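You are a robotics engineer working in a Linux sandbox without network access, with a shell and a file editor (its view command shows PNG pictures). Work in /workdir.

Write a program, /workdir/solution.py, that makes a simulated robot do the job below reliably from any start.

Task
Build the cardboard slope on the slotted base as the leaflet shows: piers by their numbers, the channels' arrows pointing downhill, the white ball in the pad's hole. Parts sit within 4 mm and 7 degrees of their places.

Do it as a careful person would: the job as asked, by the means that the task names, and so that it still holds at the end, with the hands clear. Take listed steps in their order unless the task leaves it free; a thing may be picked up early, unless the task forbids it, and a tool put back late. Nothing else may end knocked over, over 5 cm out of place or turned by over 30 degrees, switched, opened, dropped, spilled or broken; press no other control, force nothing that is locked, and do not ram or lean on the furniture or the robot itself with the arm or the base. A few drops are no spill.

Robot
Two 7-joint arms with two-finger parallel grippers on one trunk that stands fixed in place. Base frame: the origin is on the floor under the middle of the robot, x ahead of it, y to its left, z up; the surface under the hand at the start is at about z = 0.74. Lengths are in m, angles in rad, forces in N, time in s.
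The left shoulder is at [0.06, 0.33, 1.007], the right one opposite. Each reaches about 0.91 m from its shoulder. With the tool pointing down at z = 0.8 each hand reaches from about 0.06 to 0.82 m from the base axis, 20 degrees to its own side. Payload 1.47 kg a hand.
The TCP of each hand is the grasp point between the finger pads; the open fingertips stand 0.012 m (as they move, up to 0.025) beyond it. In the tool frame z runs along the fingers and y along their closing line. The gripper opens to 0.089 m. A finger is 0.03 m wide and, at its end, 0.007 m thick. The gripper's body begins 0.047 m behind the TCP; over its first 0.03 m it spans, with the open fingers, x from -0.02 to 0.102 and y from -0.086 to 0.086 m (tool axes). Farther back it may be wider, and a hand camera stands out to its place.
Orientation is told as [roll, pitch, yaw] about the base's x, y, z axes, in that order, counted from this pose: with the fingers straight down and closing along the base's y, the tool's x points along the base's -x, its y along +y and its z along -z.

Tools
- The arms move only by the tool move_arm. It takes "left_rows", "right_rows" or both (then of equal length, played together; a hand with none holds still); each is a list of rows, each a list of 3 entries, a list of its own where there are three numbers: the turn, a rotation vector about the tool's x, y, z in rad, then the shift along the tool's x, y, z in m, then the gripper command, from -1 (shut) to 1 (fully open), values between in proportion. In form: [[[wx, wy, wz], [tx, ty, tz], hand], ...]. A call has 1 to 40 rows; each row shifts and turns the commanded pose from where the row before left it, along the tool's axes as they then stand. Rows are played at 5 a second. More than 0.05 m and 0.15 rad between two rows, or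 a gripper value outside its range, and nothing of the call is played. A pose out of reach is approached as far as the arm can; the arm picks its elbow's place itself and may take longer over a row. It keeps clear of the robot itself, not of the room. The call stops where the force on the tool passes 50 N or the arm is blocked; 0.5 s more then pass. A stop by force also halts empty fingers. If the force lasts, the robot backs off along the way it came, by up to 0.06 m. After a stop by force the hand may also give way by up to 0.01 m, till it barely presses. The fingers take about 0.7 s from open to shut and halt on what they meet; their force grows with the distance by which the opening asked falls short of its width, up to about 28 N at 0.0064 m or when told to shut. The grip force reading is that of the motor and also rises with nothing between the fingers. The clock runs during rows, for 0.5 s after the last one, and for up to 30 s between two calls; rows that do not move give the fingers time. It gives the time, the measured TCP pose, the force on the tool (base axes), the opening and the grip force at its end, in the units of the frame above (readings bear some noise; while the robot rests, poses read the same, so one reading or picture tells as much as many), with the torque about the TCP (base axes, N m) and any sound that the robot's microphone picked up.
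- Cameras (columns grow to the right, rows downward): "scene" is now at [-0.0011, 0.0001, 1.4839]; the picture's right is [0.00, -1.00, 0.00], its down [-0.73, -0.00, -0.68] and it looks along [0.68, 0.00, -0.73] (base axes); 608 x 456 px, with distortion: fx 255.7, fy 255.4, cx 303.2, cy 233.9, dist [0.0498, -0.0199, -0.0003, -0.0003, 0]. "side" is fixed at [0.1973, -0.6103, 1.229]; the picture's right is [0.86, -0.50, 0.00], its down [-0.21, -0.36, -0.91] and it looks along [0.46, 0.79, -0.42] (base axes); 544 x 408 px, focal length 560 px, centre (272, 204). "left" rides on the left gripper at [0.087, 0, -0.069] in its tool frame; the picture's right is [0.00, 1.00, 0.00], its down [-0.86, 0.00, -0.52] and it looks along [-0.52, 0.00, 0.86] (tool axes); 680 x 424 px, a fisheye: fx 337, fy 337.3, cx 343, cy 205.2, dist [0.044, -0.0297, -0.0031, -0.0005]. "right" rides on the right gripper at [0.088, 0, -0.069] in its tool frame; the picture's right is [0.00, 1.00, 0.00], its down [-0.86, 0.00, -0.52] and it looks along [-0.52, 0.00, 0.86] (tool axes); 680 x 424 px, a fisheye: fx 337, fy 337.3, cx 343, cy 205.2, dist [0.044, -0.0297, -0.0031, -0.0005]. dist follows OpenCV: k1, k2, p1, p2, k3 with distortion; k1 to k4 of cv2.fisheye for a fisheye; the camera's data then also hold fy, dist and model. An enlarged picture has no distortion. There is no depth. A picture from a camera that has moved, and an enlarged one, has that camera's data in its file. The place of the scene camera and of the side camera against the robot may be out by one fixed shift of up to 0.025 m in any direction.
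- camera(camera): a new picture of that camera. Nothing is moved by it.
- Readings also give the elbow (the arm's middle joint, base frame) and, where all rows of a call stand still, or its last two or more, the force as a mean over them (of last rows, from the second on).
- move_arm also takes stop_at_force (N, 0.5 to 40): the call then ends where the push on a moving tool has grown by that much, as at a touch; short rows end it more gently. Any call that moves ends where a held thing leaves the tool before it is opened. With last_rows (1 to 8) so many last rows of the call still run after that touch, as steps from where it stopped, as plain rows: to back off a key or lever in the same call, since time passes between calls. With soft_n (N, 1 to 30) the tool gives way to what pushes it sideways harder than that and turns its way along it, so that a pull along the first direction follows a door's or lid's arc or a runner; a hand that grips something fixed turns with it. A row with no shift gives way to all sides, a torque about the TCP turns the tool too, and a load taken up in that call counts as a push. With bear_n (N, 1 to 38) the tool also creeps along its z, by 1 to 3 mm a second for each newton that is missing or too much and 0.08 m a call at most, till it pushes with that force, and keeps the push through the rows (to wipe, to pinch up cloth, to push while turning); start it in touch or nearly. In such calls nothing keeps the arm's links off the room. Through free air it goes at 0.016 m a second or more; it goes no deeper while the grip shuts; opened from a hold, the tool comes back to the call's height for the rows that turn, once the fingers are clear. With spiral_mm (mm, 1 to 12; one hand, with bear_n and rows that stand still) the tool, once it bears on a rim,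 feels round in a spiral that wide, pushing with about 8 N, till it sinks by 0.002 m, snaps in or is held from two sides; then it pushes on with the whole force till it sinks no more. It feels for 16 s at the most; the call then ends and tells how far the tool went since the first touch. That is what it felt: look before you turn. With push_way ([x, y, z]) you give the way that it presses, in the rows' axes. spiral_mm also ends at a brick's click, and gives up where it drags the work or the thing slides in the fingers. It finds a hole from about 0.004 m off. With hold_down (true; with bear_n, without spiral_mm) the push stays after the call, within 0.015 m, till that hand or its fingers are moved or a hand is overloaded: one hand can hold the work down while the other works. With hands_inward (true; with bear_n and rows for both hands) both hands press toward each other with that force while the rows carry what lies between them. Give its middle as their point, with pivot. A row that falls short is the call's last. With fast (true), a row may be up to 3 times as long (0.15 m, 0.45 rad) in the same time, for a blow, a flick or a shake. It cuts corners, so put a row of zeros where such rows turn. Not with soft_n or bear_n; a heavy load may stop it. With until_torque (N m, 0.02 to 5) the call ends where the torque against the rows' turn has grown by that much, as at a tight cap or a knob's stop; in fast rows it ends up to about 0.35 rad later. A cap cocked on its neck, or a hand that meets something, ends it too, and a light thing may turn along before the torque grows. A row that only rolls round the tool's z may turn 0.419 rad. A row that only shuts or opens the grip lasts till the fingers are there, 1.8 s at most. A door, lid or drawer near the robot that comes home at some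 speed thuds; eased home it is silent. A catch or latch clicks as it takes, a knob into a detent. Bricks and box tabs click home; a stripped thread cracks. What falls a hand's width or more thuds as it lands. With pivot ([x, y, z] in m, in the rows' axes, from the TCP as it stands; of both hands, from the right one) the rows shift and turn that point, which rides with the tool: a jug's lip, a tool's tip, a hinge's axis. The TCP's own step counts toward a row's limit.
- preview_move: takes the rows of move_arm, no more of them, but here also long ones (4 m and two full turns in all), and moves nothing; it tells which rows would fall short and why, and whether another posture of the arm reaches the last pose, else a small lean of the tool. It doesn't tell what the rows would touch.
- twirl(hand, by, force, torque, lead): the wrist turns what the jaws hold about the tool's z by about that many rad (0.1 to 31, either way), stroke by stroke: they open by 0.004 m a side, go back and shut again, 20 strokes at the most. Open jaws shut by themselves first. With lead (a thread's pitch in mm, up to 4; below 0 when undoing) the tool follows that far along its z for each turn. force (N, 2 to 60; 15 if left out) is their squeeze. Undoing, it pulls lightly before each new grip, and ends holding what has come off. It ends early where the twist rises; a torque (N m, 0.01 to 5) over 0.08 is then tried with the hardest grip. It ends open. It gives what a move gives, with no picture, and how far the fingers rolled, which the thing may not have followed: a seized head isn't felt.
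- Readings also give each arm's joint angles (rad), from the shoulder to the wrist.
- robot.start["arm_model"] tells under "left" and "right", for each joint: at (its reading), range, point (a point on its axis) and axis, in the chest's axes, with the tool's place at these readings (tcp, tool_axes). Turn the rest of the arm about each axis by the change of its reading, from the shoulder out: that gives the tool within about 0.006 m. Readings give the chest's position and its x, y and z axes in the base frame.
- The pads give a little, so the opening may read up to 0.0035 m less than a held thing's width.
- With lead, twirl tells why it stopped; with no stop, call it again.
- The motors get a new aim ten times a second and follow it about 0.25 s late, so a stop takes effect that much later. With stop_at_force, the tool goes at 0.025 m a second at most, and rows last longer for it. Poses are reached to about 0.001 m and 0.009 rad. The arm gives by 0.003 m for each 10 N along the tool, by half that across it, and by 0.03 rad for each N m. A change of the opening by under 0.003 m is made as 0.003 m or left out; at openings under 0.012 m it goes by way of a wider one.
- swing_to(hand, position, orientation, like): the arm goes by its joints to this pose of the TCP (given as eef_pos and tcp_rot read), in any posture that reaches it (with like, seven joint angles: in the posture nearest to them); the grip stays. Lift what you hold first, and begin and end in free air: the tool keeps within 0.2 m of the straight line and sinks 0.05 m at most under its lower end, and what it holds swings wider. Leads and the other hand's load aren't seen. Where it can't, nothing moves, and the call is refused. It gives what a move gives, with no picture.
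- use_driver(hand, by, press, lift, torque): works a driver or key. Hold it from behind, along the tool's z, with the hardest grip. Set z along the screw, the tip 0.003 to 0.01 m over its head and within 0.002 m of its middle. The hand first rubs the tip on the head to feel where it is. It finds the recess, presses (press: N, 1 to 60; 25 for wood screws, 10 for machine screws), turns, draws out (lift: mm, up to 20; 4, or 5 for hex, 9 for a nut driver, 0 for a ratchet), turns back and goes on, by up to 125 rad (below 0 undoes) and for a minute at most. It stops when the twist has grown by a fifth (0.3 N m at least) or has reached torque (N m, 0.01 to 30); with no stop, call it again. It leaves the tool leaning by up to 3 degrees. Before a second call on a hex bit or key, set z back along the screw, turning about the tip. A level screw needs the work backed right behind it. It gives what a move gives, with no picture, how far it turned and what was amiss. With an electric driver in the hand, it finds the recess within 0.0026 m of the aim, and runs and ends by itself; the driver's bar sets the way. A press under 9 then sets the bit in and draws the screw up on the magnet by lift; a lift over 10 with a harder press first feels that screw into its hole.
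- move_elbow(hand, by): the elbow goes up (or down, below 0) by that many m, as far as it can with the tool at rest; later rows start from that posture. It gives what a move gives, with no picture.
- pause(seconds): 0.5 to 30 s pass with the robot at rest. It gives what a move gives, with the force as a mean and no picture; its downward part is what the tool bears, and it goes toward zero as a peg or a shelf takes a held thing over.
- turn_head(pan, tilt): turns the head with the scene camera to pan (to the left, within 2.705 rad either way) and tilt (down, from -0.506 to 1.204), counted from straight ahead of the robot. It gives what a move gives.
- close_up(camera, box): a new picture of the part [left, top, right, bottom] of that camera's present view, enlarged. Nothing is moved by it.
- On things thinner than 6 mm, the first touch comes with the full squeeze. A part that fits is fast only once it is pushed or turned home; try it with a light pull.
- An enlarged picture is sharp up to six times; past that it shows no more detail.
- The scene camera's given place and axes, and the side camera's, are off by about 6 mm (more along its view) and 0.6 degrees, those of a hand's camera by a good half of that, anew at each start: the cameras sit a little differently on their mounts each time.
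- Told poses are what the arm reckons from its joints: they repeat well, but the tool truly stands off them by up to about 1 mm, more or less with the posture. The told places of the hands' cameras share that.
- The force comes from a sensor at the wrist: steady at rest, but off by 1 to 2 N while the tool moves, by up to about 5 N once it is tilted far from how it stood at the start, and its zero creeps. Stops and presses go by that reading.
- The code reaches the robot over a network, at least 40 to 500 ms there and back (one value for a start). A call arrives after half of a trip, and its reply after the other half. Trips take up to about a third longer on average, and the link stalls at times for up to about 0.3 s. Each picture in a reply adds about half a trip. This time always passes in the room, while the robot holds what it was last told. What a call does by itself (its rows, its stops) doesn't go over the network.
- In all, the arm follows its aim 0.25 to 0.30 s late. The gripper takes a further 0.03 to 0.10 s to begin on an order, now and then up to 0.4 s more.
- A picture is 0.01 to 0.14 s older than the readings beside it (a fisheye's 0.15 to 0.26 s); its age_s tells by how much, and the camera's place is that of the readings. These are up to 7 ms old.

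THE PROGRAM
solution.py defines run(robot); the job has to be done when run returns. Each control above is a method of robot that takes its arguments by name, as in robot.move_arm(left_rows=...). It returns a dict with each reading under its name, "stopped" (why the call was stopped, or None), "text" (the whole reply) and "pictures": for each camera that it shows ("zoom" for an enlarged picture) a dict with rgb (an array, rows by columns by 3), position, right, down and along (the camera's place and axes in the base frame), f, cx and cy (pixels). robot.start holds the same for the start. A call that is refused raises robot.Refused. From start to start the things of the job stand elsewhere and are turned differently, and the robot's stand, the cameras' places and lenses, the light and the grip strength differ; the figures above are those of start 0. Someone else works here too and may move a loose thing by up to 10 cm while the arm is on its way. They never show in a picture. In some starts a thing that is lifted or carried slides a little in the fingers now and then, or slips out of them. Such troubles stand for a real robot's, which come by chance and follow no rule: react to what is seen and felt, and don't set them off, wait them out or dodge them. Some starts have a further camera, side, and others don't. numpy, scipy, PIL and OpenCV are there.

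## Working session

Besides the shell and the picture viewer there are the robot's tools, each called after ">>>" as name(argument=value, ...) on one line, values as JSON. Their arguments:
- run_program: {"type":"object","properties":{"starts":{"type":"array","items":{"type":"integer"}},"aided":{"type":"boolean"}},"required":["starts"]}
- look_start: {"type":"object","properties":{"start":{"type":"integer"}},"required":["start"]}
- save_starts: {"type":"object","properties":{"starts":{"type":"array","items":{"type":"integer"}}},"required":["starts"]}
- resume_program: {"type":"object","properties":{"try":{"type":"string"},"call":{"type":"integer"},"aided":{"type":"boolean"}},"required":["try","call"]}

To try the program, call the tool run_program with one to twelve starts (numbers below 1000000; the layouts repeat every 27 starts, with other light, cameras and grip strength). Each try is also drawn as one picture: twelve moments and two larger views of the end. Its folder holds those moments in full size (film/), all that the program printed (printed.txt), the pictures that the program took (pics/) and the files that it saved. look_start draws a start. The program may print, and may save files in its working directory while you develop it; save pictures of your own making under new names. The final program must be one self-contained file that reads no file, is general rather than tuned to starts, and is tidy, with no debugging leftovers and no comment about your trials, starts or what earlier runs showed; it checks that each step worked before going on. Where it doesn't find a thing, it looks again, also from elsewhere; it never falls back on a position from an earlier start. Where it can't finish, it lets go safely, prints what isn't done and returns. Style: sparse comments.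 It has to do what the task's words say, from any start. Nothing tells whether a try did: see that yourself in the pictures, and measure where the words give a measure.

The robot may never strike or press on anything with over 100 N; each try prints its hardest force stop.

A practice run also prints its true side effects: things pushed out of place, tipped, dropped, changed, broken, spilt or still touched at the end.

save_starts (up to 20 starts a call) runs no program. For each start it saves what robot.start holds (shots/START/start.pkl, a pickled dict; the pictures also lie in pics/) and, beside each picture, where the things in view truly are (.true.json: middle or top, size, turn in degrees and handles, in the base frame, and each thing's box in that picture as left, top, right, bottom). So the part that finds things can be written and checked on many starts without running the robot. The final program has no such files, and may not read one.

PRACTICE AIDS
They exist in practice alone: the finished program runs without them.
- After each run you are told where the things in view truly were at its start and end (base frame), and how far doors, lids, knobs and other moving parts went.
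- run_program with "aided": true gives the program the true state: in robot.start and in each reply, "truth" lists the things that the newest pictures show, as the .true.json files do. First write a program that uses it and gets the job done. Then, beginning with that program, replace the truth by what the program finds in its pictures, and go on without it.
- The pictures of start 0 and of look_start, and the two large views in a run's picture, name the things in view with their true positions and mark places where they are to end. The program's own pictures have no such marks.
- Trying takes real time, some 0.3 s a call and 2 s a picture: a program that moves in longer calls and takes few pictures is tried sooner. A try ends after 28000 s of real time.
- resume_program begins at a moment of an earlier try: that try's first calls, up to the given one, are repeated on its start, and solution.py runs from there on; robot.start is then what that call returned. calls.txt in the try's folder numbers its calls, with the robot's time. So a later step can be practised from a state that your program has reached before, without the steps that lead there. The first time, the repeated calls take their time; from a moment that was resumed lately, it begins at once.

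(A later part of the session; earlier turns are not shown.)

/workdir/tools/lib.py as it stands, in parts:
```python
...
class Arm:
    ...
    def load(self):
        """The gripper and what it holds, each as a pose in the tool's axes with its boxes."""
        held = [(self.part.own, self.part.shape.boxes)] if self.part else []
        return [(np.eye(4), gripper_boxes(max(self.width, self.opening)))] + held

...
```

```bash
cd /workdir; python tools/chan.py 040 042 043; echo; python tools/chan.py 045 -v; python - <<'E'
import json,glob
d=json.load(open('shots/3/pics/000_scene.true.json'))
print(d.keys())
for k,v in d.items():
    if isinstance(v,list):
        for t in v:
            if any(w in str(t) for w in ('channel','base','pier','place','goal')): print(k,t)
    else: print(k,v)
E
```

```text
040_start60 lo r 0 [-0.3 -0.7  1.8  2.1 -0.4]
040_start78 lo r 0 [-0.5 -0.1 -0.2  1.6  0.4]
042_start62 lo r 0 [ 0.1 -0.5  0.8  1.6 -0. ]
042_start68 up r 0 [ 0.  -1.4  1.5  2.3 -0.8]
042_start73 lo r 0 [ 0.4 -0.1  0.8  1.8  0.7]
043_start74 lo r 0 [0.3 0.2 0.3 1.6 0.2]
lower 36 ready,down,after,review,z [ 0.02 -0.18 -0.14  0.67  0.45] [0.37 0.57 0.76 0.68 0.53]
upper 36 ready,down,after,review,z [-0.02 -0.53 -0.43 -0.23  0.54] [0.33 0.68 0.75 0.86 0.55]
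[[ 1.    0.29  0.34  0.28  0.1 ]
 [ 0.29  1.    0.13  0.18 -0.2 ]
 [ 0.34  0.13  1.    0.76 -0.16]
 [ 0.28  0.18  0.76  1.   -0.15]
 [ 0.1  -0.2  -0.16 -0.15  1.  ]]

045_start100 lo r 0 [1.3 1.4 0.4 0.3 1. ]
045_start100 up r 0 [ 0.6 -0.7  0.5 -0.1 -0.9]
045_start101 lo r 0 [1.2 1.5 0.1 0.5 0.8]
045_start101 up r 0 [0.4 0.5 0.2 0.1 0.1]
045_start102 lo r 0 [0.5 0.2 0.2 0.7 0.4]
045_start102 up r 0 [ 0.4 -0.2  0.7  0.4  0.5]
045_start103 lo r 0 [ 0.3  0.3 -1.   0.   0.2]
045_start103 up r 0 [ 0.7  0.3  0.2 -0.   0.4]
045_start104 lo r 0 [1.1 1.7 0.3 0.1 0.9]
045_start104 up r 0 [ 0.6  0.5  0.1 -0.3  0.8]
045_start106 up l 0 [ 0.1 -0.2  0.1  0.7  0.3]
045_start107 lo r 0 [1.  0.2 0.1 0.8 0.9]
045_start107 up r 0 [ 0.8  2.1 -0.6 -0.5  0.6]
045_start108 lo r 0 [ 0.2 -0.1  0.3  1.   0.3]
045_start108 up l 0 [ 1.   0.8 -0.7  0.4 -0.1]
045_start109 lo r 0 [ 0.9 -0.1 -0.5  1.4  0.9]
045_start109 up l 0 [ 0.6  0.6 -0.8 -0.1  0.9]
045_start110 lo r 0 [ 0.7  0.  -0.   0.8  0.3]
045_start110 up r 0 [ 1.1  0.3 -0.1 -0.6  0.7]
045_start98 lo r 0 [ 0.3  0.2 -1.   0.2  0.9]
045_start98 up r 0 [ 1.1  0.2 -0.3  0.2  2.9]
045_start99 lo r 0 [ 0.3 -0.2 -0.2  0.5  0.8]
045_start99 up r 0 [ 1.3  1.8  0.6  0.2 -0.1]
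lower 11 ready,down,after,review,z [ 0.71  0.49 -0.12  0.57  0.67] [0.4  0.68 0.48 0.4  0.29]
upper 12 ready,down,after,review,z [ 0.72  0.5  -0.01  0.03  0.51] [0.33 0.76 0.48 0.37 0.86]
[[ 1.    0.64  0.15 -0.13  0.31]
 [ 0.64  1.   -0.02 -0.34  0.12]
 [ 0.15 -0.02  1.    0.12 -0.24]
 [-0.13 -0.34  0.12  1.    0.03]
 [ 0.31  0.12 -0.24  0.03  1.  ]]
dict_keys(['time_s', 'things'])
time_s 0.0
things {'name': 'card pier', 'centre': [0.68, 0.157, 0.798], 'size': [0.006, 0.052, 0.104], 'yaw': -96.0, 'tilt': 0, 'foot_top_z': [0.746, 0.85], 'box': [293, 257, 299, 287]}
things {'name': 'card pier', 'centre': [0.693, 0.276, 0.79], 'size': [0.006, 0.052, 0.088], 'yaw': -96.0, 'tilt': 0, 'foot_top_z': [0.746, 0.834], 'box': [260, 254, 269, 279]}
things {'name': 'card pier', 'centre': [0.676, 0.117, 0.776], 'size': [0.006, 0.052, 0.061], 'yaw': -96.0, 'tilt': 0, 'foot_top_z': [0.746, 0.807], 'box': [304, 268, 310, 289]}
things {'name': 'card pier', 'centre': [0.689, 0.236, 0.769], 'size': [0.006, 0.052, 0.045], 'yaw': -96.0, 'tilt': 0, 'foot_top_z': [0.746, 0.791], 'box': [272, 265, 279, 282]}
things {'name': 'card channel', 'centre': [0.634, -0.033, 0.749], 'size': [0.17, 0.03, 0.019], 'yaw': 90.0, 'tilt': 0, 'foot_top_z': [0.74, 0.759], 'box': [323, 291, 374, 307]}
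things {'name': 'card channel', 'centre': [0.714, -0.054, 0.749], 'size': [0.17, 0.03, 0.019], 'yaw': -90.0, 'tilt': 0, 'foot_top_z': [0.74, 0.759], 'box': [331, 275, 379, 290]}
```

View /workdir/start0/pics/000_side.png

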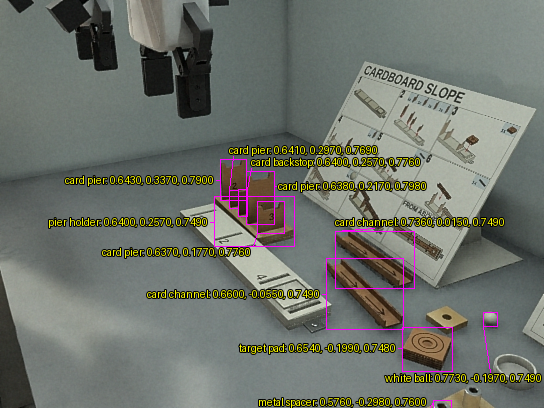

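```bash
cd /workdir; grep -n "SETBACK" runs/045_start109/log.txt runs/045_start100/log.txt; n=$(grep -n "SETBACK upper" runs/045_start109/log.txt | head -1 | cut -d: -f1); sed -n "$((n-34)),$((n+40))p" runs/045_start109/log.txt | cut -c1-200
```

```text
runs/045_start109/log.txt:321:SETBACK upper channel the upper channel didn't stay in its place
runs/045_start100/log.txt:63:SETBACK pier 1 the pier 1 slipped from the fingers
runs/045_start100/log.txt:67:SETBACK pier 1 the left arm was stopped: stopped in row 1 (left hand): the held thing left the tool; the commanded pose is now the measured one
runs/045_start100/log.txt:218:SETBACK pad the pad didn't stay in its place
runs/045_start100/log.txt:234:SETBACK pad the right arm was stopped: stopped in row 20 (right hand): the force on the tool changed by as much as was asked; the commanded pose now lies on the row's line, as far along as the tool got
runs/045_start100/log.txt:240:SETBACK pad the pad isn't where it was
runs/045_start100/log.txt:255:SETBACK pad the pad isn't where it was
runs/045_start100/log.txt:271:SETBACK pad the left arm was stopped: stopped in row 19 (left hand): the force on the tool changed by as much as was asked; the commanded pose now lies on the row's line, as far along as the tool got
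runs/045_start100/log.txt:277:SETBACK pad the pad isn't where it was
runs/045_start100/log.txt:306:SETBACK pad the fingers missed the pad
runs/045_start100/log.txt:422:SETBACK upper channel the upper channel slipped from the fingers
  inspect lower channel base 1.00 [ 1.  -0.4  0.6] [0. 0. 0.] part 0.97 [-0.4 -0.1 -0.4] [ 1.3 -0.5 -0.1] dev [-0.5 -0.3 -0.4] [ 1.3 -0.5 -0.1] vs truth [0.3 0.2 0.2]
== upper channel left cost 9.2 grip [-25.    0.   31.1] [180. -24.  -0.] open 42 to base [559.2 245.  827.1] [ -0.    8.3 -89.8]
    #190 330s r [559.4  64.5 893.6] y90.1 l[8.5 0.7] w40.5/0 F[-0.2  0.  -0.5] e-0.21 J[ 0.7  0.6 -0.   1.5  0.2  1.   2.1]  
    #191 333s r [ 548.2 -301.4 1050.4] y90.1 l[14.7 -0.1] w88.8/0 F[-0.3  0.4 -0.6] e-0.33 J[ 0.2  0.  -0.3  1.8  0.3  1.4  1.4]  
    #192 334s l [ 439.   341.2 1048.6] y-90.1 l[-15.  -0.] w88.8/0 F[ 0.  -0.1 -1. ] e0.35 J[ 0.2 -0.3 -0.3  2.1  0.2  1.3  1.4]  
    #193 340s l [738.  104.4 883.9] y88.6 l[-24.3   0.4] w42.0/0 F[-0.4  0.1 -1.3] e0.28 J[ 0.2  0.9  0.   1.   0.4  1.2 -1.5]  
    #194 view 70 left
  confirm upper channel 0.99 [-0.3 -3.2  1.2] [-0.   0.1  0. ] vs truth [-0.3  1.1  1.7]
    #195 345s l [734.5 104.2 795.3] y88.7 l[-24.3   0.4] w42.0/0 F[-0.4 -0.1 -1.4] e0.28 J[ 0.2  1.   0.   1.1  0.4  1.  -1.6] {'stop_at_force': 6} 
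    #196 view 71 left
  confirm upper channel 0.96 [-0.3 -0.  -0.2] [ 0.2 -0.  -0. ] vs truth [-0.3  1.4  1.5]
    #197 346s l [735.8 103.3 795.2] y88.8 l[-24.3   0.3] w42.0/0 F[-0.3 -0.1 -1.2] e0.28 J[ 0.2  1.   0.   1.1  0.4  1.  -1.6]  
    #198 349s l [735.3 103.6 772.1] y88.7 l[-24.3   0.4] w42.0/0 F[-0.3  0.  -1. ] e0.28 J[ 0.2  1.   0.1  1.1  0.4  1.  -1.6] {'stop_at_force': 5} 
  at grip [-0.2 -0.  -0. ] [ 0.1  0.3 -0.2]
    #199 350s l [735.6 103.4 772.8] y88.7 l[-23.8   0.3] w30.0/16 F[-0.3  0.1 -1.2] e0.28 J[ 0.2  1.1  0.1  1.1  0.4  1.  -1.6]  
    #200 352s l [736.2 103.5 791.5] y88.8 l[-23.8   0.2] w30.0/16 F[-0.2 -0.1 -1. ] e0.28 J[ 0.2  1.   0.1  1.1  0.4  1.  -1.6]  
    #201 356s l [558.4 265.7 888. ] y90.3 l[-16.1  -0.2] w30.0/17 F[ 0.  -0.1 -0.9] e0.32 J[ 0.1  0.2 -0.1  2.1  0.4  0.9 -1.8]  
    #202 view 72 left
  inspect upper channel base 1.00 [ 1.2 -0.8 -0.8] [ 0.  0. -0.] part 0.96 [ 0.4 -0.4 -2.3] [ 1.  -0.1 -0.2] dev [-3.2  0.5 25.4] [ 1.1 -0.1 -0.1] vs truth [ 0.   0.8 -0.3]
    #203 358s l [557.9 266.5 875.9] y90.9 l[-16.3   0.6] w30.0/17 F[ 0.  -0.1 -0.7] e0.32 J[ 0.1  0.2 -0.1  2.1  0.4  0.9 -1.8] {'stop_at_force': 5} 
    #204 view 73 left
  inspect upper channel base 1.00 [ 1.5 -0.2 -0.3] [0. 0. 0.] part 0.94 [0.4 0.7 0.2] [ 0.1 -0.7  0.1] dev [-2.2 -0.1 13. ] [ 0.2 -1.   0.3] vs truth [-0.1  1.3 -0.2]
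    #205 359s l [557.9 265.1 876.2] y90.3 l[-15.3   0.9] w30.0/17 F[-0.1  0.  -0.7] e0.32 J[ 0.1  0.2 -0.1  2.   0.4  0.9 -1.8]  
  ready [-1.3 -0.4 13.1] [ 0.2 -0.  -0.3]
    #206 363s l [558.1 264.4 862.1] y90.3 l[-15.6   0.8] w30.0/16 F[-0.3 -0.3  2.2] e0.32 J[ 0.1  0.2 -0.1  2.1  0.4  0.9 -1.8] {'stop_at_force': 4} 
  down [ 1.5 -0.1 -0.6] [ 0.3 -0.3 -0.2]
    #207 364s l [557.3 264.1 862.7] y90.5 l[-15.4   0.8] w30.0/16 F[ 0.5 -0.3  0.5] e0.32 J[ 0.1  0.2 -0.1  2.1  0.4  0.9 -1.8]  
    #208 365s l [557.2 266.4 862.4] y90.3 l[-15.5   0.8] w30.0/16 F[ 0.5 -0.4  1.4] e0.32 J[ 0.1  0.2 -0.1  2.1  0.4  0.9 -1.8] {'stop_at_force': 3} 
  centred [-0.5 -1.  -0.7] [ 0.3 -0.3 -0.2]
    #209 366s l [557.1 266.3 862.3] y90.5 l[-15.    0.8] w39.6/0 F[ 0.  -0.1 -0.6] e0.32 J[ 0.1  0.2 -0.1  2.1  0.4  0.9 -1.8]  
    #210 368s l [558.3 266.4 897. ] y90.5 l[-15.    0.8] w39.6/0 F[-0.1 -0.1 -0.8] e0.32 J[ 0.1  0.2 -0.1  2.   0.3  1.  -1.7]  
NOTE tilt 104 2 559 298 798
    #211 view 74 left
  inspect upper channel base 1.00 [ 1.4 -0.1 -0.4] [0. 0. 0.] part 0.96 [ 3.4 -0.7  0.2] [ 0.6  0.4 -0.1] dev [ 3.5 -0.8  0.2] [ 0.6  0.4 -0.1] vs truth [-0.5  1.6  0.2]
SETBACK upper channel the upper channel didn't stay in its place
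FIND upper channel [557. 241. 835.]
    #212 370s l [558.3 266.3 896.7] y90.5 l[-15.    0.8] w39.6/0 F[-0.1  0.  -0.9] e0.32 J[ 0.1  0.2 -0.1  2.   0.3  1.  -1.7]  
    #213 371s r [ 549.  -228.8 1051.4] y90.1 l[14.9 -0.1] w88.8/0 F[-0.6  0.1 -0.2] e-0.32 J[ 0.3  0.  -0.2  1.8  0.3  1.3  1.6]  
    #214 375s l [ 438.   151.1 1080.8] y-5.5 l[-0.  -5.4] w88.8/0 F[ 0.4 -0.1 -0.3] e0.33 J[ 0.3 -0.3  0.1  2.  -0.   1.3 -2.8]  
    #215 view 75 left
    #216 378s r [ 549.3 -138.8 1049.8] y90.0 l[14.9 -0.1] w88.8/0 F[-0.6 -0.1 -0.3] e-0.31 J[ 0.4  0.1 -0.1  1.7  0.3  1.3  1.8]  
    #217 380s l [501.8 216.3 970.3] y24.8 l[-0.2 -0.2] w88.8/0 F[ 0.3 -0.1 -0.1] e0.32 J[ 0.2 -0.   0.   2.1  0.   1.1 -2.5]  
    #218 view 76 left
    #219 383s l [556.1 180.9 970.6] y89.9 l[-0.1  0. ] w88.8/0 F[ 0.2 -0.1 -0.2] e0.30 J[ 0.3  0.2  0.   1.8 -0.   1.1 -1.3]  
    #220 view 77 left
    #221 389s l [556.  301.8 969.6] y-89.9 l[ 0.1 -0.2] w88.8/0 F[ 0.3 -0.2  0. ] e0.32 J[ 0.2  0.1 -0.2  1.9  0.   1.1  1.6]  
    #222 view 78 left
  fallen upper channel 0.96 [557.5 242.8 826.5] [  0.3   8.2 -89.8] vs truth [-0.6  2.5  0.9] {'centre': [0.558, 0.239, 0.835], 'yaw': -90.0, 'tilt': 8, 'foot_top_z': [0.814, 0.857]}
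    #223 400s l [ 437.7  340.7 1048.5] y-90.0 l[-15.   -0.3] w88.8/0 F[-0.5 -0.2 -1.1] e0.36 J[ 0.2 -0.3 -0.3  2.2  0.2  1.3  1.4]  
    #224 402s r [ 548.7 -249.1 1050.1] y90.1 l[15.1 -0.1] w88.8/0 F[-0.5  0.1 -0.5] e-0.33 J[ 0.2  0.  -0.2  1.8  0.3  1.3  1.5]  
    #225 view 79 left
    #226 view 80 left
    #227 view 81 right
    #228 view 82 right
  review pad 0.96 [ 0.7 -1.2  0.1] [0.4 0.1 0.1] top 1.5 vs truth [0.  0.6 0.1]
  review lower channel 0.95 [ 1.1 -0.1  0.3] [ 1.7 -0.2  0. ] top 1.2 vs truth [-0.2  0.3  0. ]
  review pier 1 0.92 [-1.7  0.4  0.4] [-0.3 -0.8 -1.1] top 2.6 vs truth [-1.3  0.8  0.4]
  review pier 2 0.98 [0.3 0.5 0.6] [-0.1 -1.7  0.1] top 1.3 vs truth [-1.1  2.1  0.6]
  review pier 3 0.91 [ 1.  -0.  -1.4] [-0.1 -0.6  0.4] top 1.6 vs truth [-0.4  2.5 -1. ]
  review pier 4 0.93 [-0.3 -0.4 -0.1] [-0.5 -2.5 -0.3] top 1.3 vs truth [ 0.8  1.2 -0.6]
  review backstop 0.95 [-0.3  0.   0.1] [ 0.  -0.2 -0.9] top 0.4 vs truth [0.4 0.2 0.1]
== upper channel left cost 0.1 grip [ 0.   0.  29.7] [180.   0. 180.] open 42 to base [558.3 246.8 826.5] [  0.    8.3 -89.8]
    #229 407s r [ 549.5 -138.7 1050.1] y90.0 l[14.9  0. ] w88.8/0 F[-0.6 -0.4 -0.5] e-0.31 J[ 0.4  0.1 -0.1  1.7  0.3  1.3  1.8]  
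    #230 408s l [ 438.2  340.9 1049.5] y-89.9 l[-15.   -0.3] w88.8/0 F[-0.2  0.2 -0.5] e0.36 J[ 0.2 -0.3 -0.3  2.1  0.2  1.3  1.4]  
    #231 410s l [555.6 239.  882.2] y-89.8 l[ 8.  -0.3] w42.0/0 F[0.1 0.  0.3] e0.30 J[ 0.4  0.2 -0.1  2.  -0.1  0.9  1.9]  
    #232 view 83 left
  confirm upper channel 0.91 [ 1.6 -0.1  0.6] [ 0.  -0.2  0.1] vs truth [-0.7  0.8  1.3]
    #233 412s l [556.  237.7 891. ] y-89.8 l[ 8.  -0.4] w42.0/0 F[0.2 0.1 0.2] e0.30 J[ 0.4  0.2 -0.1  2.  -0.1  1.   1.9] {'stop_at_force': 6} 
    #234 view 84 left
  confirm upper channel 0.93 [-0.3 -0.  -0.5] [ 0.1 -0.  -0. ] vs truth [-0.7  1.2  0.9]
    #235 413s l [556.7 238.  889.3] y-89.8 l[ 8.  -0.3] w42.0/0 F[0.1 0.  0.4] e0.30 J[ 0.4  0.2 -0.1  2.  -0.1  1.   1.9]  
    #236 416s l [557.2 237.5 855.8] y-89.8 l[ 8.  -0.3] w42.0/0 F[0.3 0.  0.4] e0.29 J[ 0.3  0.3 -0.1  2.  -0.1  0.9  1.9] {'stop_at_force': 5} 
  at grip [0.1 0.  0.1] [ 0.1  0.1 -0. ]
    #237 418s l [557.2 237.4 855.8] y-89.8 l[ 8.  -0.3] w30.0/16 F[0.4 0.  0.6] e0.29 J[ 0.4  0.3 -0.1  2.  -0.1  0.9  1.9]  
    #238 420s l [556.8 237.3 873.9] y-89.8 l[ 8.  -0.3] w30.0/16 F[0.2 0.  0. ] e0.29 J[ 0.4  0.2 -0.1  2.  -0.1  0.9  1.9]  
```

```bash
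cd /workdir; grep -n "==\|SETBACK\|NOTE\|FIND\|fallen\|inspect pad\|SPIRAL\|down\|ready" runs/045_start100/log.txt | sed -n '/== pad/,$p' | cut -c1-220 | head -90
```

```text
183:== pad right cost 0.6 grip [ 0.   0.  29.6] [180.   0. 180.] open 62 to base [558.9 -17.9 758.4] [ 0.   0.  89.9]
200:  inspect pad base 1.00 [ 0.1 -0.6  1.1] [0.  0.  0.1] part 0.93 [ 0.8  0.6 -0.7] [-1.1 -0.3  1.3] dev [ 1.1  0.6 17.3] [-1.2 -0.4  1.1] vs truth [-0.7  1.7  0.5]
203:  inspect pad base 0.99 [ 0.2 -0.5  1.7] [0. 0. 0.] part 0.86 [ 0.   0.3 -0.1] [-0.  0. -0.] dev [0.8 0.8 6.6] [-0.1 -0.1  0.3] vs truth [-1.   1.3  0.3]
205:  ready [-0.4 -0.5  7.8] [-0.1 -0.1  0.3]
207:  down [-0.5 -0.6  2.6] [-0.1 -0.   0.3]
211:  SPIRAL [-1.2 -1.1 -1.8] [-0.  -0.3  1.5]
213:  inspect pad base 0.99 [-0.  -0.3  1.2] [0.  0.  0.1] part 1.00 [-1.  -0.3  2.6] [ 0.1  5.2 -0.3] dev [-1.6 -1.   1.3] [-0.   4.9  1.1] vs truth [-0.8  1.1  0.4]
217:  inspect pad base 0.92 [-0.7 -0.2  1.2] [0. 0. 0.] part 1.00 [-4.2 -0.7  1.8] [-0.1  5.3  0.4] dev [-3.4 -0.7  1.7] [-0.1  5.3  0.4] vs truth [-1.2  0.9  0.9]
218:SETBACK pad the pad didn't stay in its place
219:FIND pad [559. -21. 769.]
227:== pad right cost 239.6 grip [ 7.7 -0.  32.9] [180.  20.  -0.] open 56 to base [558.1 -17.7 759.2] [ 0.   0.  90.4]
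234:SETBACK pad the right arm was stopped: stopped in row 20 (right hand): the force on the tool changed by as much as was asked; the commanded pose now lies on the row's line, as far along as the tool got
235:== pad right cost 240.2 grip [-7.7  0.  32.9] [180. -20.  -0.] open 56 to base [558.1 -17.7 759.2] [  0.    0.  -89.6]
240:SETBACK pad the pad isn't where it was
241:FIND pad [573. -14. 748.]
249:== pad right cost 243.4 grip [ 7.7  0.  32.9] [180. -20. 180.] open 56 to base [558.1 -17.7 759.2] [  0.    0.  -89.6]
255:SETBACK pad the pad isn't where it was
256:FIND pad [570. -16. 748.]
264:== pad left cost 250.0 grip [ 7.7 -0.  32.9] [180.  20.  -0.] open 56 to base [558.1 -17.7 759.2] [  0.    0.  -89.6]
271:SETBACK pad the left arm was stopped: stopped in row 19 (left hand): the force on the tool changed by as much as was asked; the commanded pose now lies on the row's line, as far along as the tool got
272:== pad left cost 250.4 grip [ 7.7  0.  32.9] [180. -20. 180.] open 56 to base [558.1 -17.7 759.2] [ 0.   0.  90.4]
277:SETBACK pad the pad isn't where it was
278:FIND pad [570. -13. 748.]
280:NOTE unwind left [ 0.24  1.03  0.69  0.81 -0.35  1.71 -2.41]
290:== pad left cost 250.2 grip [-7.7  0.  32.9] [180.  20. 180.] open 56 to base [558.1 -17.7 759.2] [ 0.   0.  90.4]
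306:SETBACK pad the fingers missed the pad
307:FIND pad [571. -15. 748.]
323:  fallen pad 0.99 [558.3 -18.2 758.5] [-0.5  0.9  0.6] vs truth [-0.6 -1.1  0.5] {'centre': [0.559, -0.017, 0.766], 'yaw': 0.0, 'tilt': 0, 'foot_top_z': [0.758, 0.774]}
324:== backstop left cost 1.1 grip [ 0.   0.  60.8] [180.   0. -90.] open 20 to base [558.5 -55.6 746. ] [ 0.   0.  90.3]
325:NOTE unwind right [ 1.05  0.42 -0.72  1.59  0.29  1.23  1.84]
353:  ready [-0.3  0.1 15.1] [-0.1  0.4  0.1]
355:  down [-0.  -0.1  1.3] [-0.1  0.4  0.1]
374:== lower channel right cost 3.2 grip [18.4  0.  29.5] [180.  -8. 180.] open 42 to base [559.3  86.5 783.4] [  0.    8.3 -90. ]
395:  ready [-0.5  0.1 12.4] [ 0.1  0.2 -0.1]
397:  down [1.3 0.2 1. ] [ 0.1  0.2 -0.1]
405:== upper channel left cost 31.2 grip [ 15.  -13.5  35.7] [180.   0. 180.] open 11 to base [557.8 244.7 827.4] [  0.    8.3 -89.5]
422:SETBACK upper channel the upper channel slipped from the fingers
423:FIND upper channel [616. -42. 750.]
444:== upper channel right cost 31.4 grip [30.  -4.3 30.6] [170.   0. 180.] open 40 to base [557.8 244.7 827.4] [  0.    8.3 -89.5]
463:  ready [-1.2  0.4 12. ] [-0.2 -0.   0. ]
465:  down [-0.6  0.4 -0.9] [-0.1  0.2  0. ]
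473:== ball right cost 8.0 grip [-5.1  0.9 20.3] [180. -32. -10.] open 33 to base [560.8 -19.8 781.9] [  6.2  31.5 -77.9]
475:NOTE unwind right [ 0.57  1.06  0.62  0.8  -0.53  1.25 -0.56]
498:  ready [-2.8  0.7  5.3] [ 0. -0. -0.]
500:  down [-0.3  0.6  0.3] [ 0. -0. -0.]
507:NOTE unwind right [ 1.03  0.53 -0.59  1.64  0.32  1.07  1.91]
```

```bash
cd /workdir; sed -n 196,324p runs/045_start100/log.txt | cut -c1-190
```

```text
    #130 237s r [ 480.6 -211.3  771.2] y65.3 l[-0.2  0.2] w49.5/16 F[-0.2  0.2  0.2] e-0.29 J[ 0.4  0.3 -0.1  2.4  0.1  0.5  2.2]  
    #131 239s r [ 480.7 -211.9  788.8] y65.3 l[-0.2  0.2] w49.5/16 F[ 0.1  0.  -0.2] e-0.29 J[ 0.4  0.2 -0.1  2.4  0.1  0.6  2.2]  
    #132 243s r [558.  -18.1 806.9] y90.2 l[ 0.4 -0.1] w49.5/16 F[ 0.  -0.3 -0.2] e-0.22 J[0.6 0.6 0.  1.7 0.  0.8 2.1]  
    #133 view 48 right
  inspect pad base 1.00 [ 0.1 -0.6  1.1] [0.  0.  0.1] part 0.93 [ 0.8  0.6 -0.7] [-1.1 -0.3  1.3] dev [ 1.1  0.6 17.3] [-1.2 -0.4  1.1] vs truth [-0.7  1.7  0.5]
    #134 245s r [558.4 -18.4 796.8] y89.4 l[0.1 1. ] w49.5/16 F[-0.1  0.1 -0.2] e-0.22 J[0.6 0.6 0.  1.7 0.  0.8 2.1] {'stop_at_force': 5} 
    #135 view 49 right
  inspect pad base 0.99 [ 0.2 -0.5  1.7] [0. 0. 0.] part 0.86 [ 0.   0.3 -0.1] [-0.  0. -0.] dev [0.8 0.8 6.6] [-0.1 -0.1  0.3] vs truth [-1.   1.3  0.3]
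    #136 246s r [559.7 -19.6 798. ] y89.4 l[0.1 1. ] w49.5/16 F[ 0.2  0.1 -0.1] e-0.22 J[0.6 0.6 0.  1.7 0.  0.8 2.1]  
  ready [-0.4 -0.5  7.8] [-0.1 -0.1  0.3]
    #137 249s r [559.8 -19.7 792.8] y89.4 l[0. 1.] w49.5/16 F[0.2 0.2 0. ] e-0.22 J[ 0.6  0.6 -0.   1.7  0.   0.8  2.1] {'stop_at_force': 4} stopped in row 10 (right hand): the force on the 
  down [-0.5 -0.6  2.6] [-0.1 -0.   0.3]
    #138 250s r [559.9 -19.7 793.4] y89.4 l[0.1 1. ] w49.5/15 F[ 0.1 -0.1 -0.3] e-0.22 J[0.6 0.6 0.  1.7 0.  0.8 2.1]  
    #139 267s r [560.4 -20.4 788.4] y90.6 l[0.3 1.1] w49.2/16 F[-2.4  4.1  6.8] e-0.22 J[ 0.6  0.6 -0.   1.7  0.   0.8  2.1] {'bear_n': 7, 'spiral_mm': 3, 'push_way': [-8.68459251946016e-05,
      TEXT the right tool went since the first touch: [0.0002, -0.0012, -0.0039]
  SPIRAL [-1.2 -1.1 -1.8] [-0.  -0.3  1.5]
    #140 view 50 right
  inspect pad base 0.99 [-0.  -0.3  1.2] [0.  0.  0.1] part 1.00 [-1.  -0.3  2.6] [ 0.1  5.2 -0.3] dev [-1.6 -1.   1.3] [-0.   4.9  1.1] vs truth [-0.8  1.1  0.4]
    #141 269s r [560.2 -20.9 788.4] y90.7 l[0.2 1.1] w58.8/0 F[-0.1  0.1 -0.1] e-0.22 J[ 0.6  0.6 -0.   1.7  0.   0.8  2.1]  
    #142 271s r [561.2 -25.5 817.7] y90.0 l[-0.3  1. ] w58.8/0 F[ 0.1 -0.2 -0.2] e-0.22 J[ 0.6  0.6 -0.   1.7  0.   0.9  2.1]  
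    #143 view 51 right
  inspect pad base 0.92 [-0.7 -0.2  1.2] [0. 0. 0.] part 1.00 [-4.2 -0.7  1.8] [-0.1  5.3  0.4] dev [-3.4 -0.7  1.7] [-0.1  5.3  0.4] vs truth [-1.2  0.9  0.9]
SETBACK pad the pad didn't stay in its place
FIND pad [559. -21. 769.]
    #144 273s r [561.7 -25.7 889.1] y90.0 l[-0.2  1.4] w58.8/0 F[0.1 0.  0.2] e-0.23 J[ 0.6  0.5 -0.   1.6  0.   1.1  2.1]  
    #145 274s l [ 550.1  279.2 1050.3] y-90.0 l[-14.7   0. ] w88.8/0 F[ 0.3 -0.1  1.1] e0.33 J[ 0.1  0.  -0.1  1.8  0.3  1.3  1.5]  
    #146 283s r [ 442.  -100.7 1080.5] y11.3 l[ 0.2 -4.9] w88.8/0 F[ 0.   0.1 -0.1] e-0.32 J[ 0.3 -0.2  0.2  1.9 -0.   1.3 -2.8]  
    #147 view 52 right
seek pad 0.84 [571.7 -15.3 740. ] [ 0.  -0.  -1.7]
    #148 view 53 right
  confirm pad 0.72 [-0.9  0.3  0.2] [ 0.  -0.1  1.9] vs truth [ 10.9   7.  -19.8]
== pad right cost 239.6 grip [ 7.7 -0.  32.9] [180.  20.  -0.] open 56 to base [558.1 -17.7 759.2] [ 0.   0.  90.4]
    #149 286s l [ 524.7  339.8 1049.9] y-90.0 l[-14.8   0. ] w88.8/0 F[ 0.1 -0.3  0.8] e0.34 J[ 0.1 -0.  -0.2  1.8  0.3  1.4  1.4]  
    #150 287s r [ 441.9 -100.9 1080.4] y11.1 l[ 0.1 -4.8] w88.8/0 F[ 0.   0.2 -0.1] e-0.32 J[ 0.3 -0.2  0.2  1.9 -0.   1.3 -2.8]  
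    #151 293s r [580.1 -15.2 884. ] y179.9 l[ 0.  20.2] w55.5/0 F[ 0.   0.4 -0.1] e-0.21 J[ 0.5  0.9 -0.   1.   0.2  1.6  0.5]  
    #152 view 54 right
  confirm pad 0.81 [0. 0. 0.] [0. 0. 0.] vs truth [ 10.9   7.  -20. ]
    #153 298s r [578.8 -14.9 803.7] y-180.0 l[-0.1 19.9] w55.5/0 F[0.  0.1 0.8] e-0.20 J[ 0.5  0.9 -0.   1.1  0.2  1.4  0.4] {'stop_at_force': 6} stopped in row 20 (right hand): the force on
SETBACK pad the right arm was stopped: stopped in row 20 (right hand): the force on the tool changed by as much as was asked; the commanded pose now lies on the row's line, as far along as t
== pad right cost 240.2 grip [-7.7  0.  32.9] [180. -20.  -0.] open 56 to base [558.1 -17.7 759.2] [  0.    0.  -89.6]
    #154 300s r [578.8 -15.6 891.6] y-180.0 l[ 0.4 20.5] w55.5/0 F[-0.1  0.3 -0.2] e-0.21 J[ 0.5  0.9 -0.   0.9  0.2  1.6  0.5]  
    #155 302s r [564.3 -15.7 892.6] y179.9 l[  0.1 -19.6] w55.5/0 F[ 0.  -0.2 -0.1] e-0.24 J[ 0.8  0.3 -0.2  2.  -0.2  0.6  0.8]  
    #156 view 55 right
  confirm pad 0.04 [1.9 0.9 0. ] [0.  0.  9.8] vs truth [ 13.8   7.9 -20. ]
SETBACK pad the pad isn't where it was
FIND pad [573. -14. 748.]
    #157 303s r [563.9 -15.3 892.3] y-180.0 l[  0.2 -19.6] w55.5/0 F[-0.1 -0.1 -0.2] e-0.24 J[ 0.8  0.3 -0.2  2.  -0.2  0.6  0.8]  
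    #158 305s l [ 550.2  279.4 1050.1] y-90.0 l[-14.7  -0. ] w88.8/0 F[ 0.  -0.2  0.3] e0.33 J[ 0.1  0.  -0.1  1.8  0.3  1.3  1.5]  
    #159 311s r [ 441.4 -100.6 1079.9] y11.1 l[ 0.5 -4.8] w88.8/0 F[ 0.1  0.  -0.1] e-0.33 J[ 0.6 -0.2 -0.1  1.9 -0.   1.3 -2.8]  
    #160 view 56 right
seek pad 0.84 [570.4 -15.8 740. ] [ 0. -0. -1.]
    #161 view 57 right
  confirm pad 0.73 [0.3 0.9 0.2] [ 0.  -0.1  1.7] vs truth [ 11.7   7.1 -19.8]
== pad right cost 243.4 grip [ 7.7  0.  32.9] [180. -20. 180.] open 56 to base [558.1 -17.7 759.2] [  0.    0.  -89.6]
    #162 314s l [ 524.3  339.6 1049.9] y-90.0 l[-14.8   0. ] w88.8/0 F[ 0.3 -0.2  0.3] e0.34 J[ 0.  -0.  -0.2  1.9  0.3  1.4  1.4]  
    #163 315s r [ 441.3 -101.  1079.6] y11.0 l[ 0.4 -4.7] w88.8/0 F[0.1 0.  0. ] e-0.33 J[ 0.6 -0.2 -0.1  1.9 -0.   1.3 -2.8]  
    #164 318s r [578.7 -15.7 882.1] y0.5 l[-0.1 20.5] w55.5/0 F[ 0.3  0.2 -0.5] e-0.20 J[ 0.5  0.9 -0.1  1.   0.2  1.6 -2.7]  
    #165 view 58 right
  confirm pad 0.12 [-0.5 -0.6 -0. ] [ 0.  -0.   0.3] vs truth [ 11.2   6.5 -20. ]
SETBACK pad the pad isn't where it was
FIND pad [570. -16. 748.]
    #166 319s r [578.7 -15.9 892. ] y0.6 l[-0.  20.3] w55.5/0 F[ 0.2  0.1 -0.2] e-0.21 J[ 0.5  0.9 -0.1  0.9  0.2  1.6 -2.7]  
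    #167 320s l [ 550.2  279.5 1050. ] y-90.0 l[-14.7   0. ] w88.8/0 F[ 0.4 -0.3  0.9] e0.33 J[ 0.1  0.  -0.1  1.8  0.3  1.3  1.5]  
    #168 323s r [ 440.6 -101.  1080.2] y11.2 l[ 0.4 -4.6] w88.8/0 F[-0.2 -0.1  0.6] e-0.33 J[ 0.6 -0.2 -0.1  1.9 -0.   1.3 -2.8]  
    #169 view 59 right
seek pad 0.86 [569.6 -16.4 740. ] [ 0.  -0.  -3.9]
    #170 view 60 right
  confirm pad 0.74 [0.7 1.9 0.2] [ 0.  -0.1  4.7] vs truth [ 11.4   7.4 -19.8]
== pad left cost 250.0 grip [ 7.7 -0.  32.9] [180.  20.  -0.] open 56 to base [558.1 -17.7 759.2] [  0.    0.  -89.6]
    #171 333s r [ 549.8 -399.3 1047.5] y89.5 l[15.2  0.3] w88.8/0 F[-0.1  0.4 -0.1] e-0.35 J[-0.   0.1 -0.3  1.7  0.3  1.4  1.2]  
    #172 334s l [ 549.8  279.7 1049.8] y-90.0 l[-14.7   0. ] w88.8/0 F[ 0.5 -0.1  0.3] e0.33 J[ 0.1  0.  -0.1  1.8  0.3  1.3  1.5]  
    #173 338s l [577.7 -13.6 882.8] y-179.2 l[ 0.1 19.7] w56.1/0 F[0.5 0.  0.8] e0.21 J[0.4 1.  0.2 0.8 0.  1.7 0.6]  
    #174 view 61 left
  confirm pad 0.77 [0. 0. 0.] [0. 0. 0.] vs truth [ 11.4   7.4 -20. ]
    #175 343s l [578.7 -13.4 804.8] y-179.0 l[ 0.3 19.8] w56.1/0 F[0.4 0.  1.9] e0.21 J[0.4 1.  0.2 1.  0.  1.5 0.6] {'stop_at_force': 6} stopped in row 19 (left hand): the force on the tool
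SETBACK pad the left arm was stopped: stopped in row 19 (left hand): the force on the tool changed by as much as was asked; the commanded pose now lies on the row's line, as far along as the
== pad left cost 250.4 grip [ 7.7  0.  32.9] [180. -20. 180.] open 56 to base [558.1 -17.7 759.2] [ 0.   0.  90.4]
    #176 345s l [575.9 -12.  891.3] y-179.1 l[-0.1 20. ] w56.1/0 F[0.  0.  0.2] e0.21 J[0.4 0.9 0.2 0.8 0.  1.7 0.6]  
    #177 351s l [576.2 -11.9 892.4] y0.6 l[ 0.1 20.1] w56.1/0 F[ 0.6 -0.2  0.6] e0.23 J[ 0.2  1.   0.7  0.8 -0.4  1.7 -2.4]  
    #178 view 62 left
  confirm pad 0.16 [-0.1  1.1  0. ] [-0.  0. -0.] vs truth [ 11.4   8.5 -20. ]
SETBACK pad the pad isn't where it was
FIND pad [570. -13. 748.]
    #179 352s l [576.3 -12.  892.6] y0.8 l[ 0. 20.] w56.1/0 F[ 0.6 -0.3  0.6] e0.23 J[ 0.2  1.   0.7  0.8 -0.4  1.7 -2.4]  
NOTE unwind left [ 0.24  1.03  0.69  0.81 -0.35  1.71 -2.41]
    #180 353s l [576.3 -12.  892.6] y0.8 l[ 0. 20.] w88.8/0 F[ 0.5 -0.3  0.6] e0.23 J[ 0.2  1.   0.7  0.8 -0.4  1.7 -2.4]  
    #181 355s l [ 560.   -13.2 1049.1] y0.7 l[0.1 0.1] w88.8/0 F[0.3 0.1 0. ] e0.27 J[ 0.1  0.6  0.7  1.1 -0.4  1.6 -2.3]  
    #182 357s l [ 560.3  -12.9 1050. ] y0.7 l[0.1 0.2] w88.8/0 F[ 0.2 -0.2  0.4] e0.25 J[ 0.3  0.5  0.4  1.1 -0.2  1.5 -2.4]  
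    #183 365s l [ 549.9  279.6 1048.3] y-90.2 l[-15.   -0.1] w88.8/0 F[0.5 0.2 0.3] e0.33 J[ 0.1  0.  -0.1  1.8  0.3  1.3  1.5]  
    #184 374s r [ 441.  -100.7 1079.7] y11.3 l[ 0.3 -4.5] w88.8/0 F[ 0.2  0.2 -0.1] e-0.33 J[ 0.6 -0.2 -0.   1.9 -0.   1.3 -2.8]  
    #185 view 63 right
seek pad 0.87 [570.9 -16.4 740. ] [-0.   0.  -0.9]
    #186 view 64 right
  confirm pad 0.74 [-0.3  1.3  0.2] [ 0.  -0.1  1.7] vs truth [ 11.6   6.9 -19.8]
== pad left cost 250.2 grip [-7.7  0.  32.9] [180.  20. 180.] open 56 to base [558.1 -17.7 759.2] [ 0.   0.  90.4]
    #187 385s r [ 549.7 -399.7 1047.5] y89.4 l[15.4  0.5] w88.8/0 F[0.3 0.1 0. ] e-0.35 J[-0.   0.1 -0.2  1.7  0.3  1.4  1.3]  
    #188 386s l [ 549.9  279.8 1048.4] y-90.1 l[-15.   -0.1] w88.8/0 F[ 0.4 -0.1  0.7] e0.33 J[ 0.1  0.  -0.1  1.8  0.3  1.3  1.5]  
    #189 395s l [562.3 -16.  884.2] y0.6 l[  0.2 -20.1] w56.1/0 F[ 0.5 -0.1  0.3] e0.26 J[ 0.4  0.4  0.3  1.9 -0.5  0.7 -2.1]  
    #190 view 65 left
  confirm pad 1.0 [0. 0. 0.] [0. 0. 0.] vs truth [ 11.6   6.9 -20. ]
    #191 400s l [562.8 -16.5 788.5] y0.7 l[  0.2 -20. ] w56.1/0 F[ 0.8 -0.5  0.6] e0.23 J[ 0.4  0.6  0.2  1.9 -0.7  0.5 -1.9] {'stop_at_force': 6} 
    #192 view 66 left
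  confirm pad 1.0 [0. 0. 0.] [0. 0. 0.] vs truth [ 11.6   2.9 -18. ]
    #193 401s l [563.6 -15.  788.4] y0.7 l[  0.2 -20. ] w56.1/0 F[ 0.8 -0.4  0.5] e0.23 J[ 0.4  0.6  0.2  1.9 -0.7  0.5 -1.9]  
    #194 402s l [562.2 -15.4 788.2] y0.7 l[  0.2 -20. ] w56.1/0 F[ 0.8 -0.3  0.5] e0.23 J[ 0.4  0.6  0.2  1.9 -0.7  0.5 -1.9]  
    #195 402s l [563.3 -14.8 788.2] y0.7 l[  0.2 -20. ] w56.1/0 F[ 0.6 -0.2  0.5] e0.23 J[ 0.4  0.6  0.2  1.9 -0.7  0.5 -1.9]  
    #196 404s l [563.3 -15.6 786.8] y0.6 l[ -0.2 -20.1] w56.1/0 F[-0.1  0.5  2.1] e0.23 J[ 0.4  0.6  0.2  1.9 -0.7  0.5 -1.9] {'stop_at_force': 5} stopped in row 4 (left hand): the force on 
  at grip [ -5.2  -0.4 -13. ] [ 0.4 -0.1  0.1]
    #197 405s l [563.3 -15.6 786.8] y0.6 l[ -0.2 -20.2] w56.1/0 F[0.3 0.7 2.1] e0.23 J[ 0.4  0.6  0.2  1.9 -0.7  0.5 -1.9]  
    #198 407s l [562.8 -14.9 821.5] y0.6 l[ -0.2 -20.2] w56.1/0 F[ 0.6 -0.1  0.4] e0.24 J[ 0.4  0.5  0.3  1.9 -0.6  0.5 -2. ]  
SETBACK pad the fingers missed the pad
FIND pad [571. -15. 748.]
    #199 408s l [562.8 -15.  893.1] y0.6 l[ -0.2 -20.2] w56.1/0 F[ 1.  -0.1  0.5] e0.26 J[ 0.4  0.4  0.3  1.9 -0.5  0.7 -2.1]  
    #200 417s l [ 550.6  279.7 1048.9] y-89.9 l[-15.2  -0.1] w88.8/0 F[ 0.7 -0.5  0.6] e0.33 J[ 0.1  0.  -0.1  1.8  0.3  1.3  1.5]  
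    #201 426s r [ 441.7 -106.9 1079. ] y4.5 l[ 0.5 -5. ] w88.8/0 F[ 0.3  0.  -0.1] e-0.33 J[ 0.5 -0.2  0.   1.9 -0.   1.3 -2.7]  
    #202 427s r [ 439.1  -99.2 1080.4] y11.2 l[-0.1 -5.1] w88.8/0 F[0.2 0.1 0. ] e-0.33 J[ 0.5 -0.2  0.   1.9 -0.   1.3 -2.8]  
    #203 view 67 right
seek pad 0.79 [569.7 -12.3 740. ] [-0.  -0.  -1.2]
    #204 view 68 right
  confirm pad 0.52 [0.6 0.9 0.2] [ 0.  -0.2  1.3] vs truth [ 11.3   5.5 -17.8]
    #205 429s l [ 525.3  339.7 1049.2] y-90.1 l[-15.3  -0.1] w88.8/0 F[ 0.6 -0.3  0.3] e0.34 J[-0.  -0.  -0.1  1.9  0.3  1.4  1.4]  
    #206 431s r [509.4 -10.8 970. ] y-2.9 l[0.1 0.1] w88.8/0 F[0.2 0.3 0.6] e-0.26 J[ 0.6  0.3  0.1  1.7 -0.   1.2 -2.5]  
    #207 view 69 right
    #208 434s r [569.1  46.  969.9] y-89.9 l[0.1 0. ] w88.8/0 F[ 0.4  0.4 -0.2] e-0.20 J[ 0.7  0.6 -0.2  1.2  0.1  1.3 -1. ]  
    #209 view 70 right
    #210 440s r [569.7 -74.7 969.7] y90.1 l[ 0.2 -0.1] w88.8/0 F[0.1 0.6 0. ] e-0.21 J[ 1.1  0.4 -0.7  1.6  0.3  1.2  1.8]  
    #211 view 71 right
  fallen pad 0.99 [558.3 -18.2 758.5] [-0.5  0.9  0.6] vs truth [-0.6 -1.1  0.5] {'centre': [0.559, -0.017, 0.766], 'yaw': 0.0, 'tilt': 0, 'foot_top_z': [0.758, 0.774]}
== backstop left cost 1.1 grip [ 0.   0.  60.8] [180.   0. -90.] open 20 to base [558.5 -55.6 746. ] [ 0.   0.  90.3]
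```

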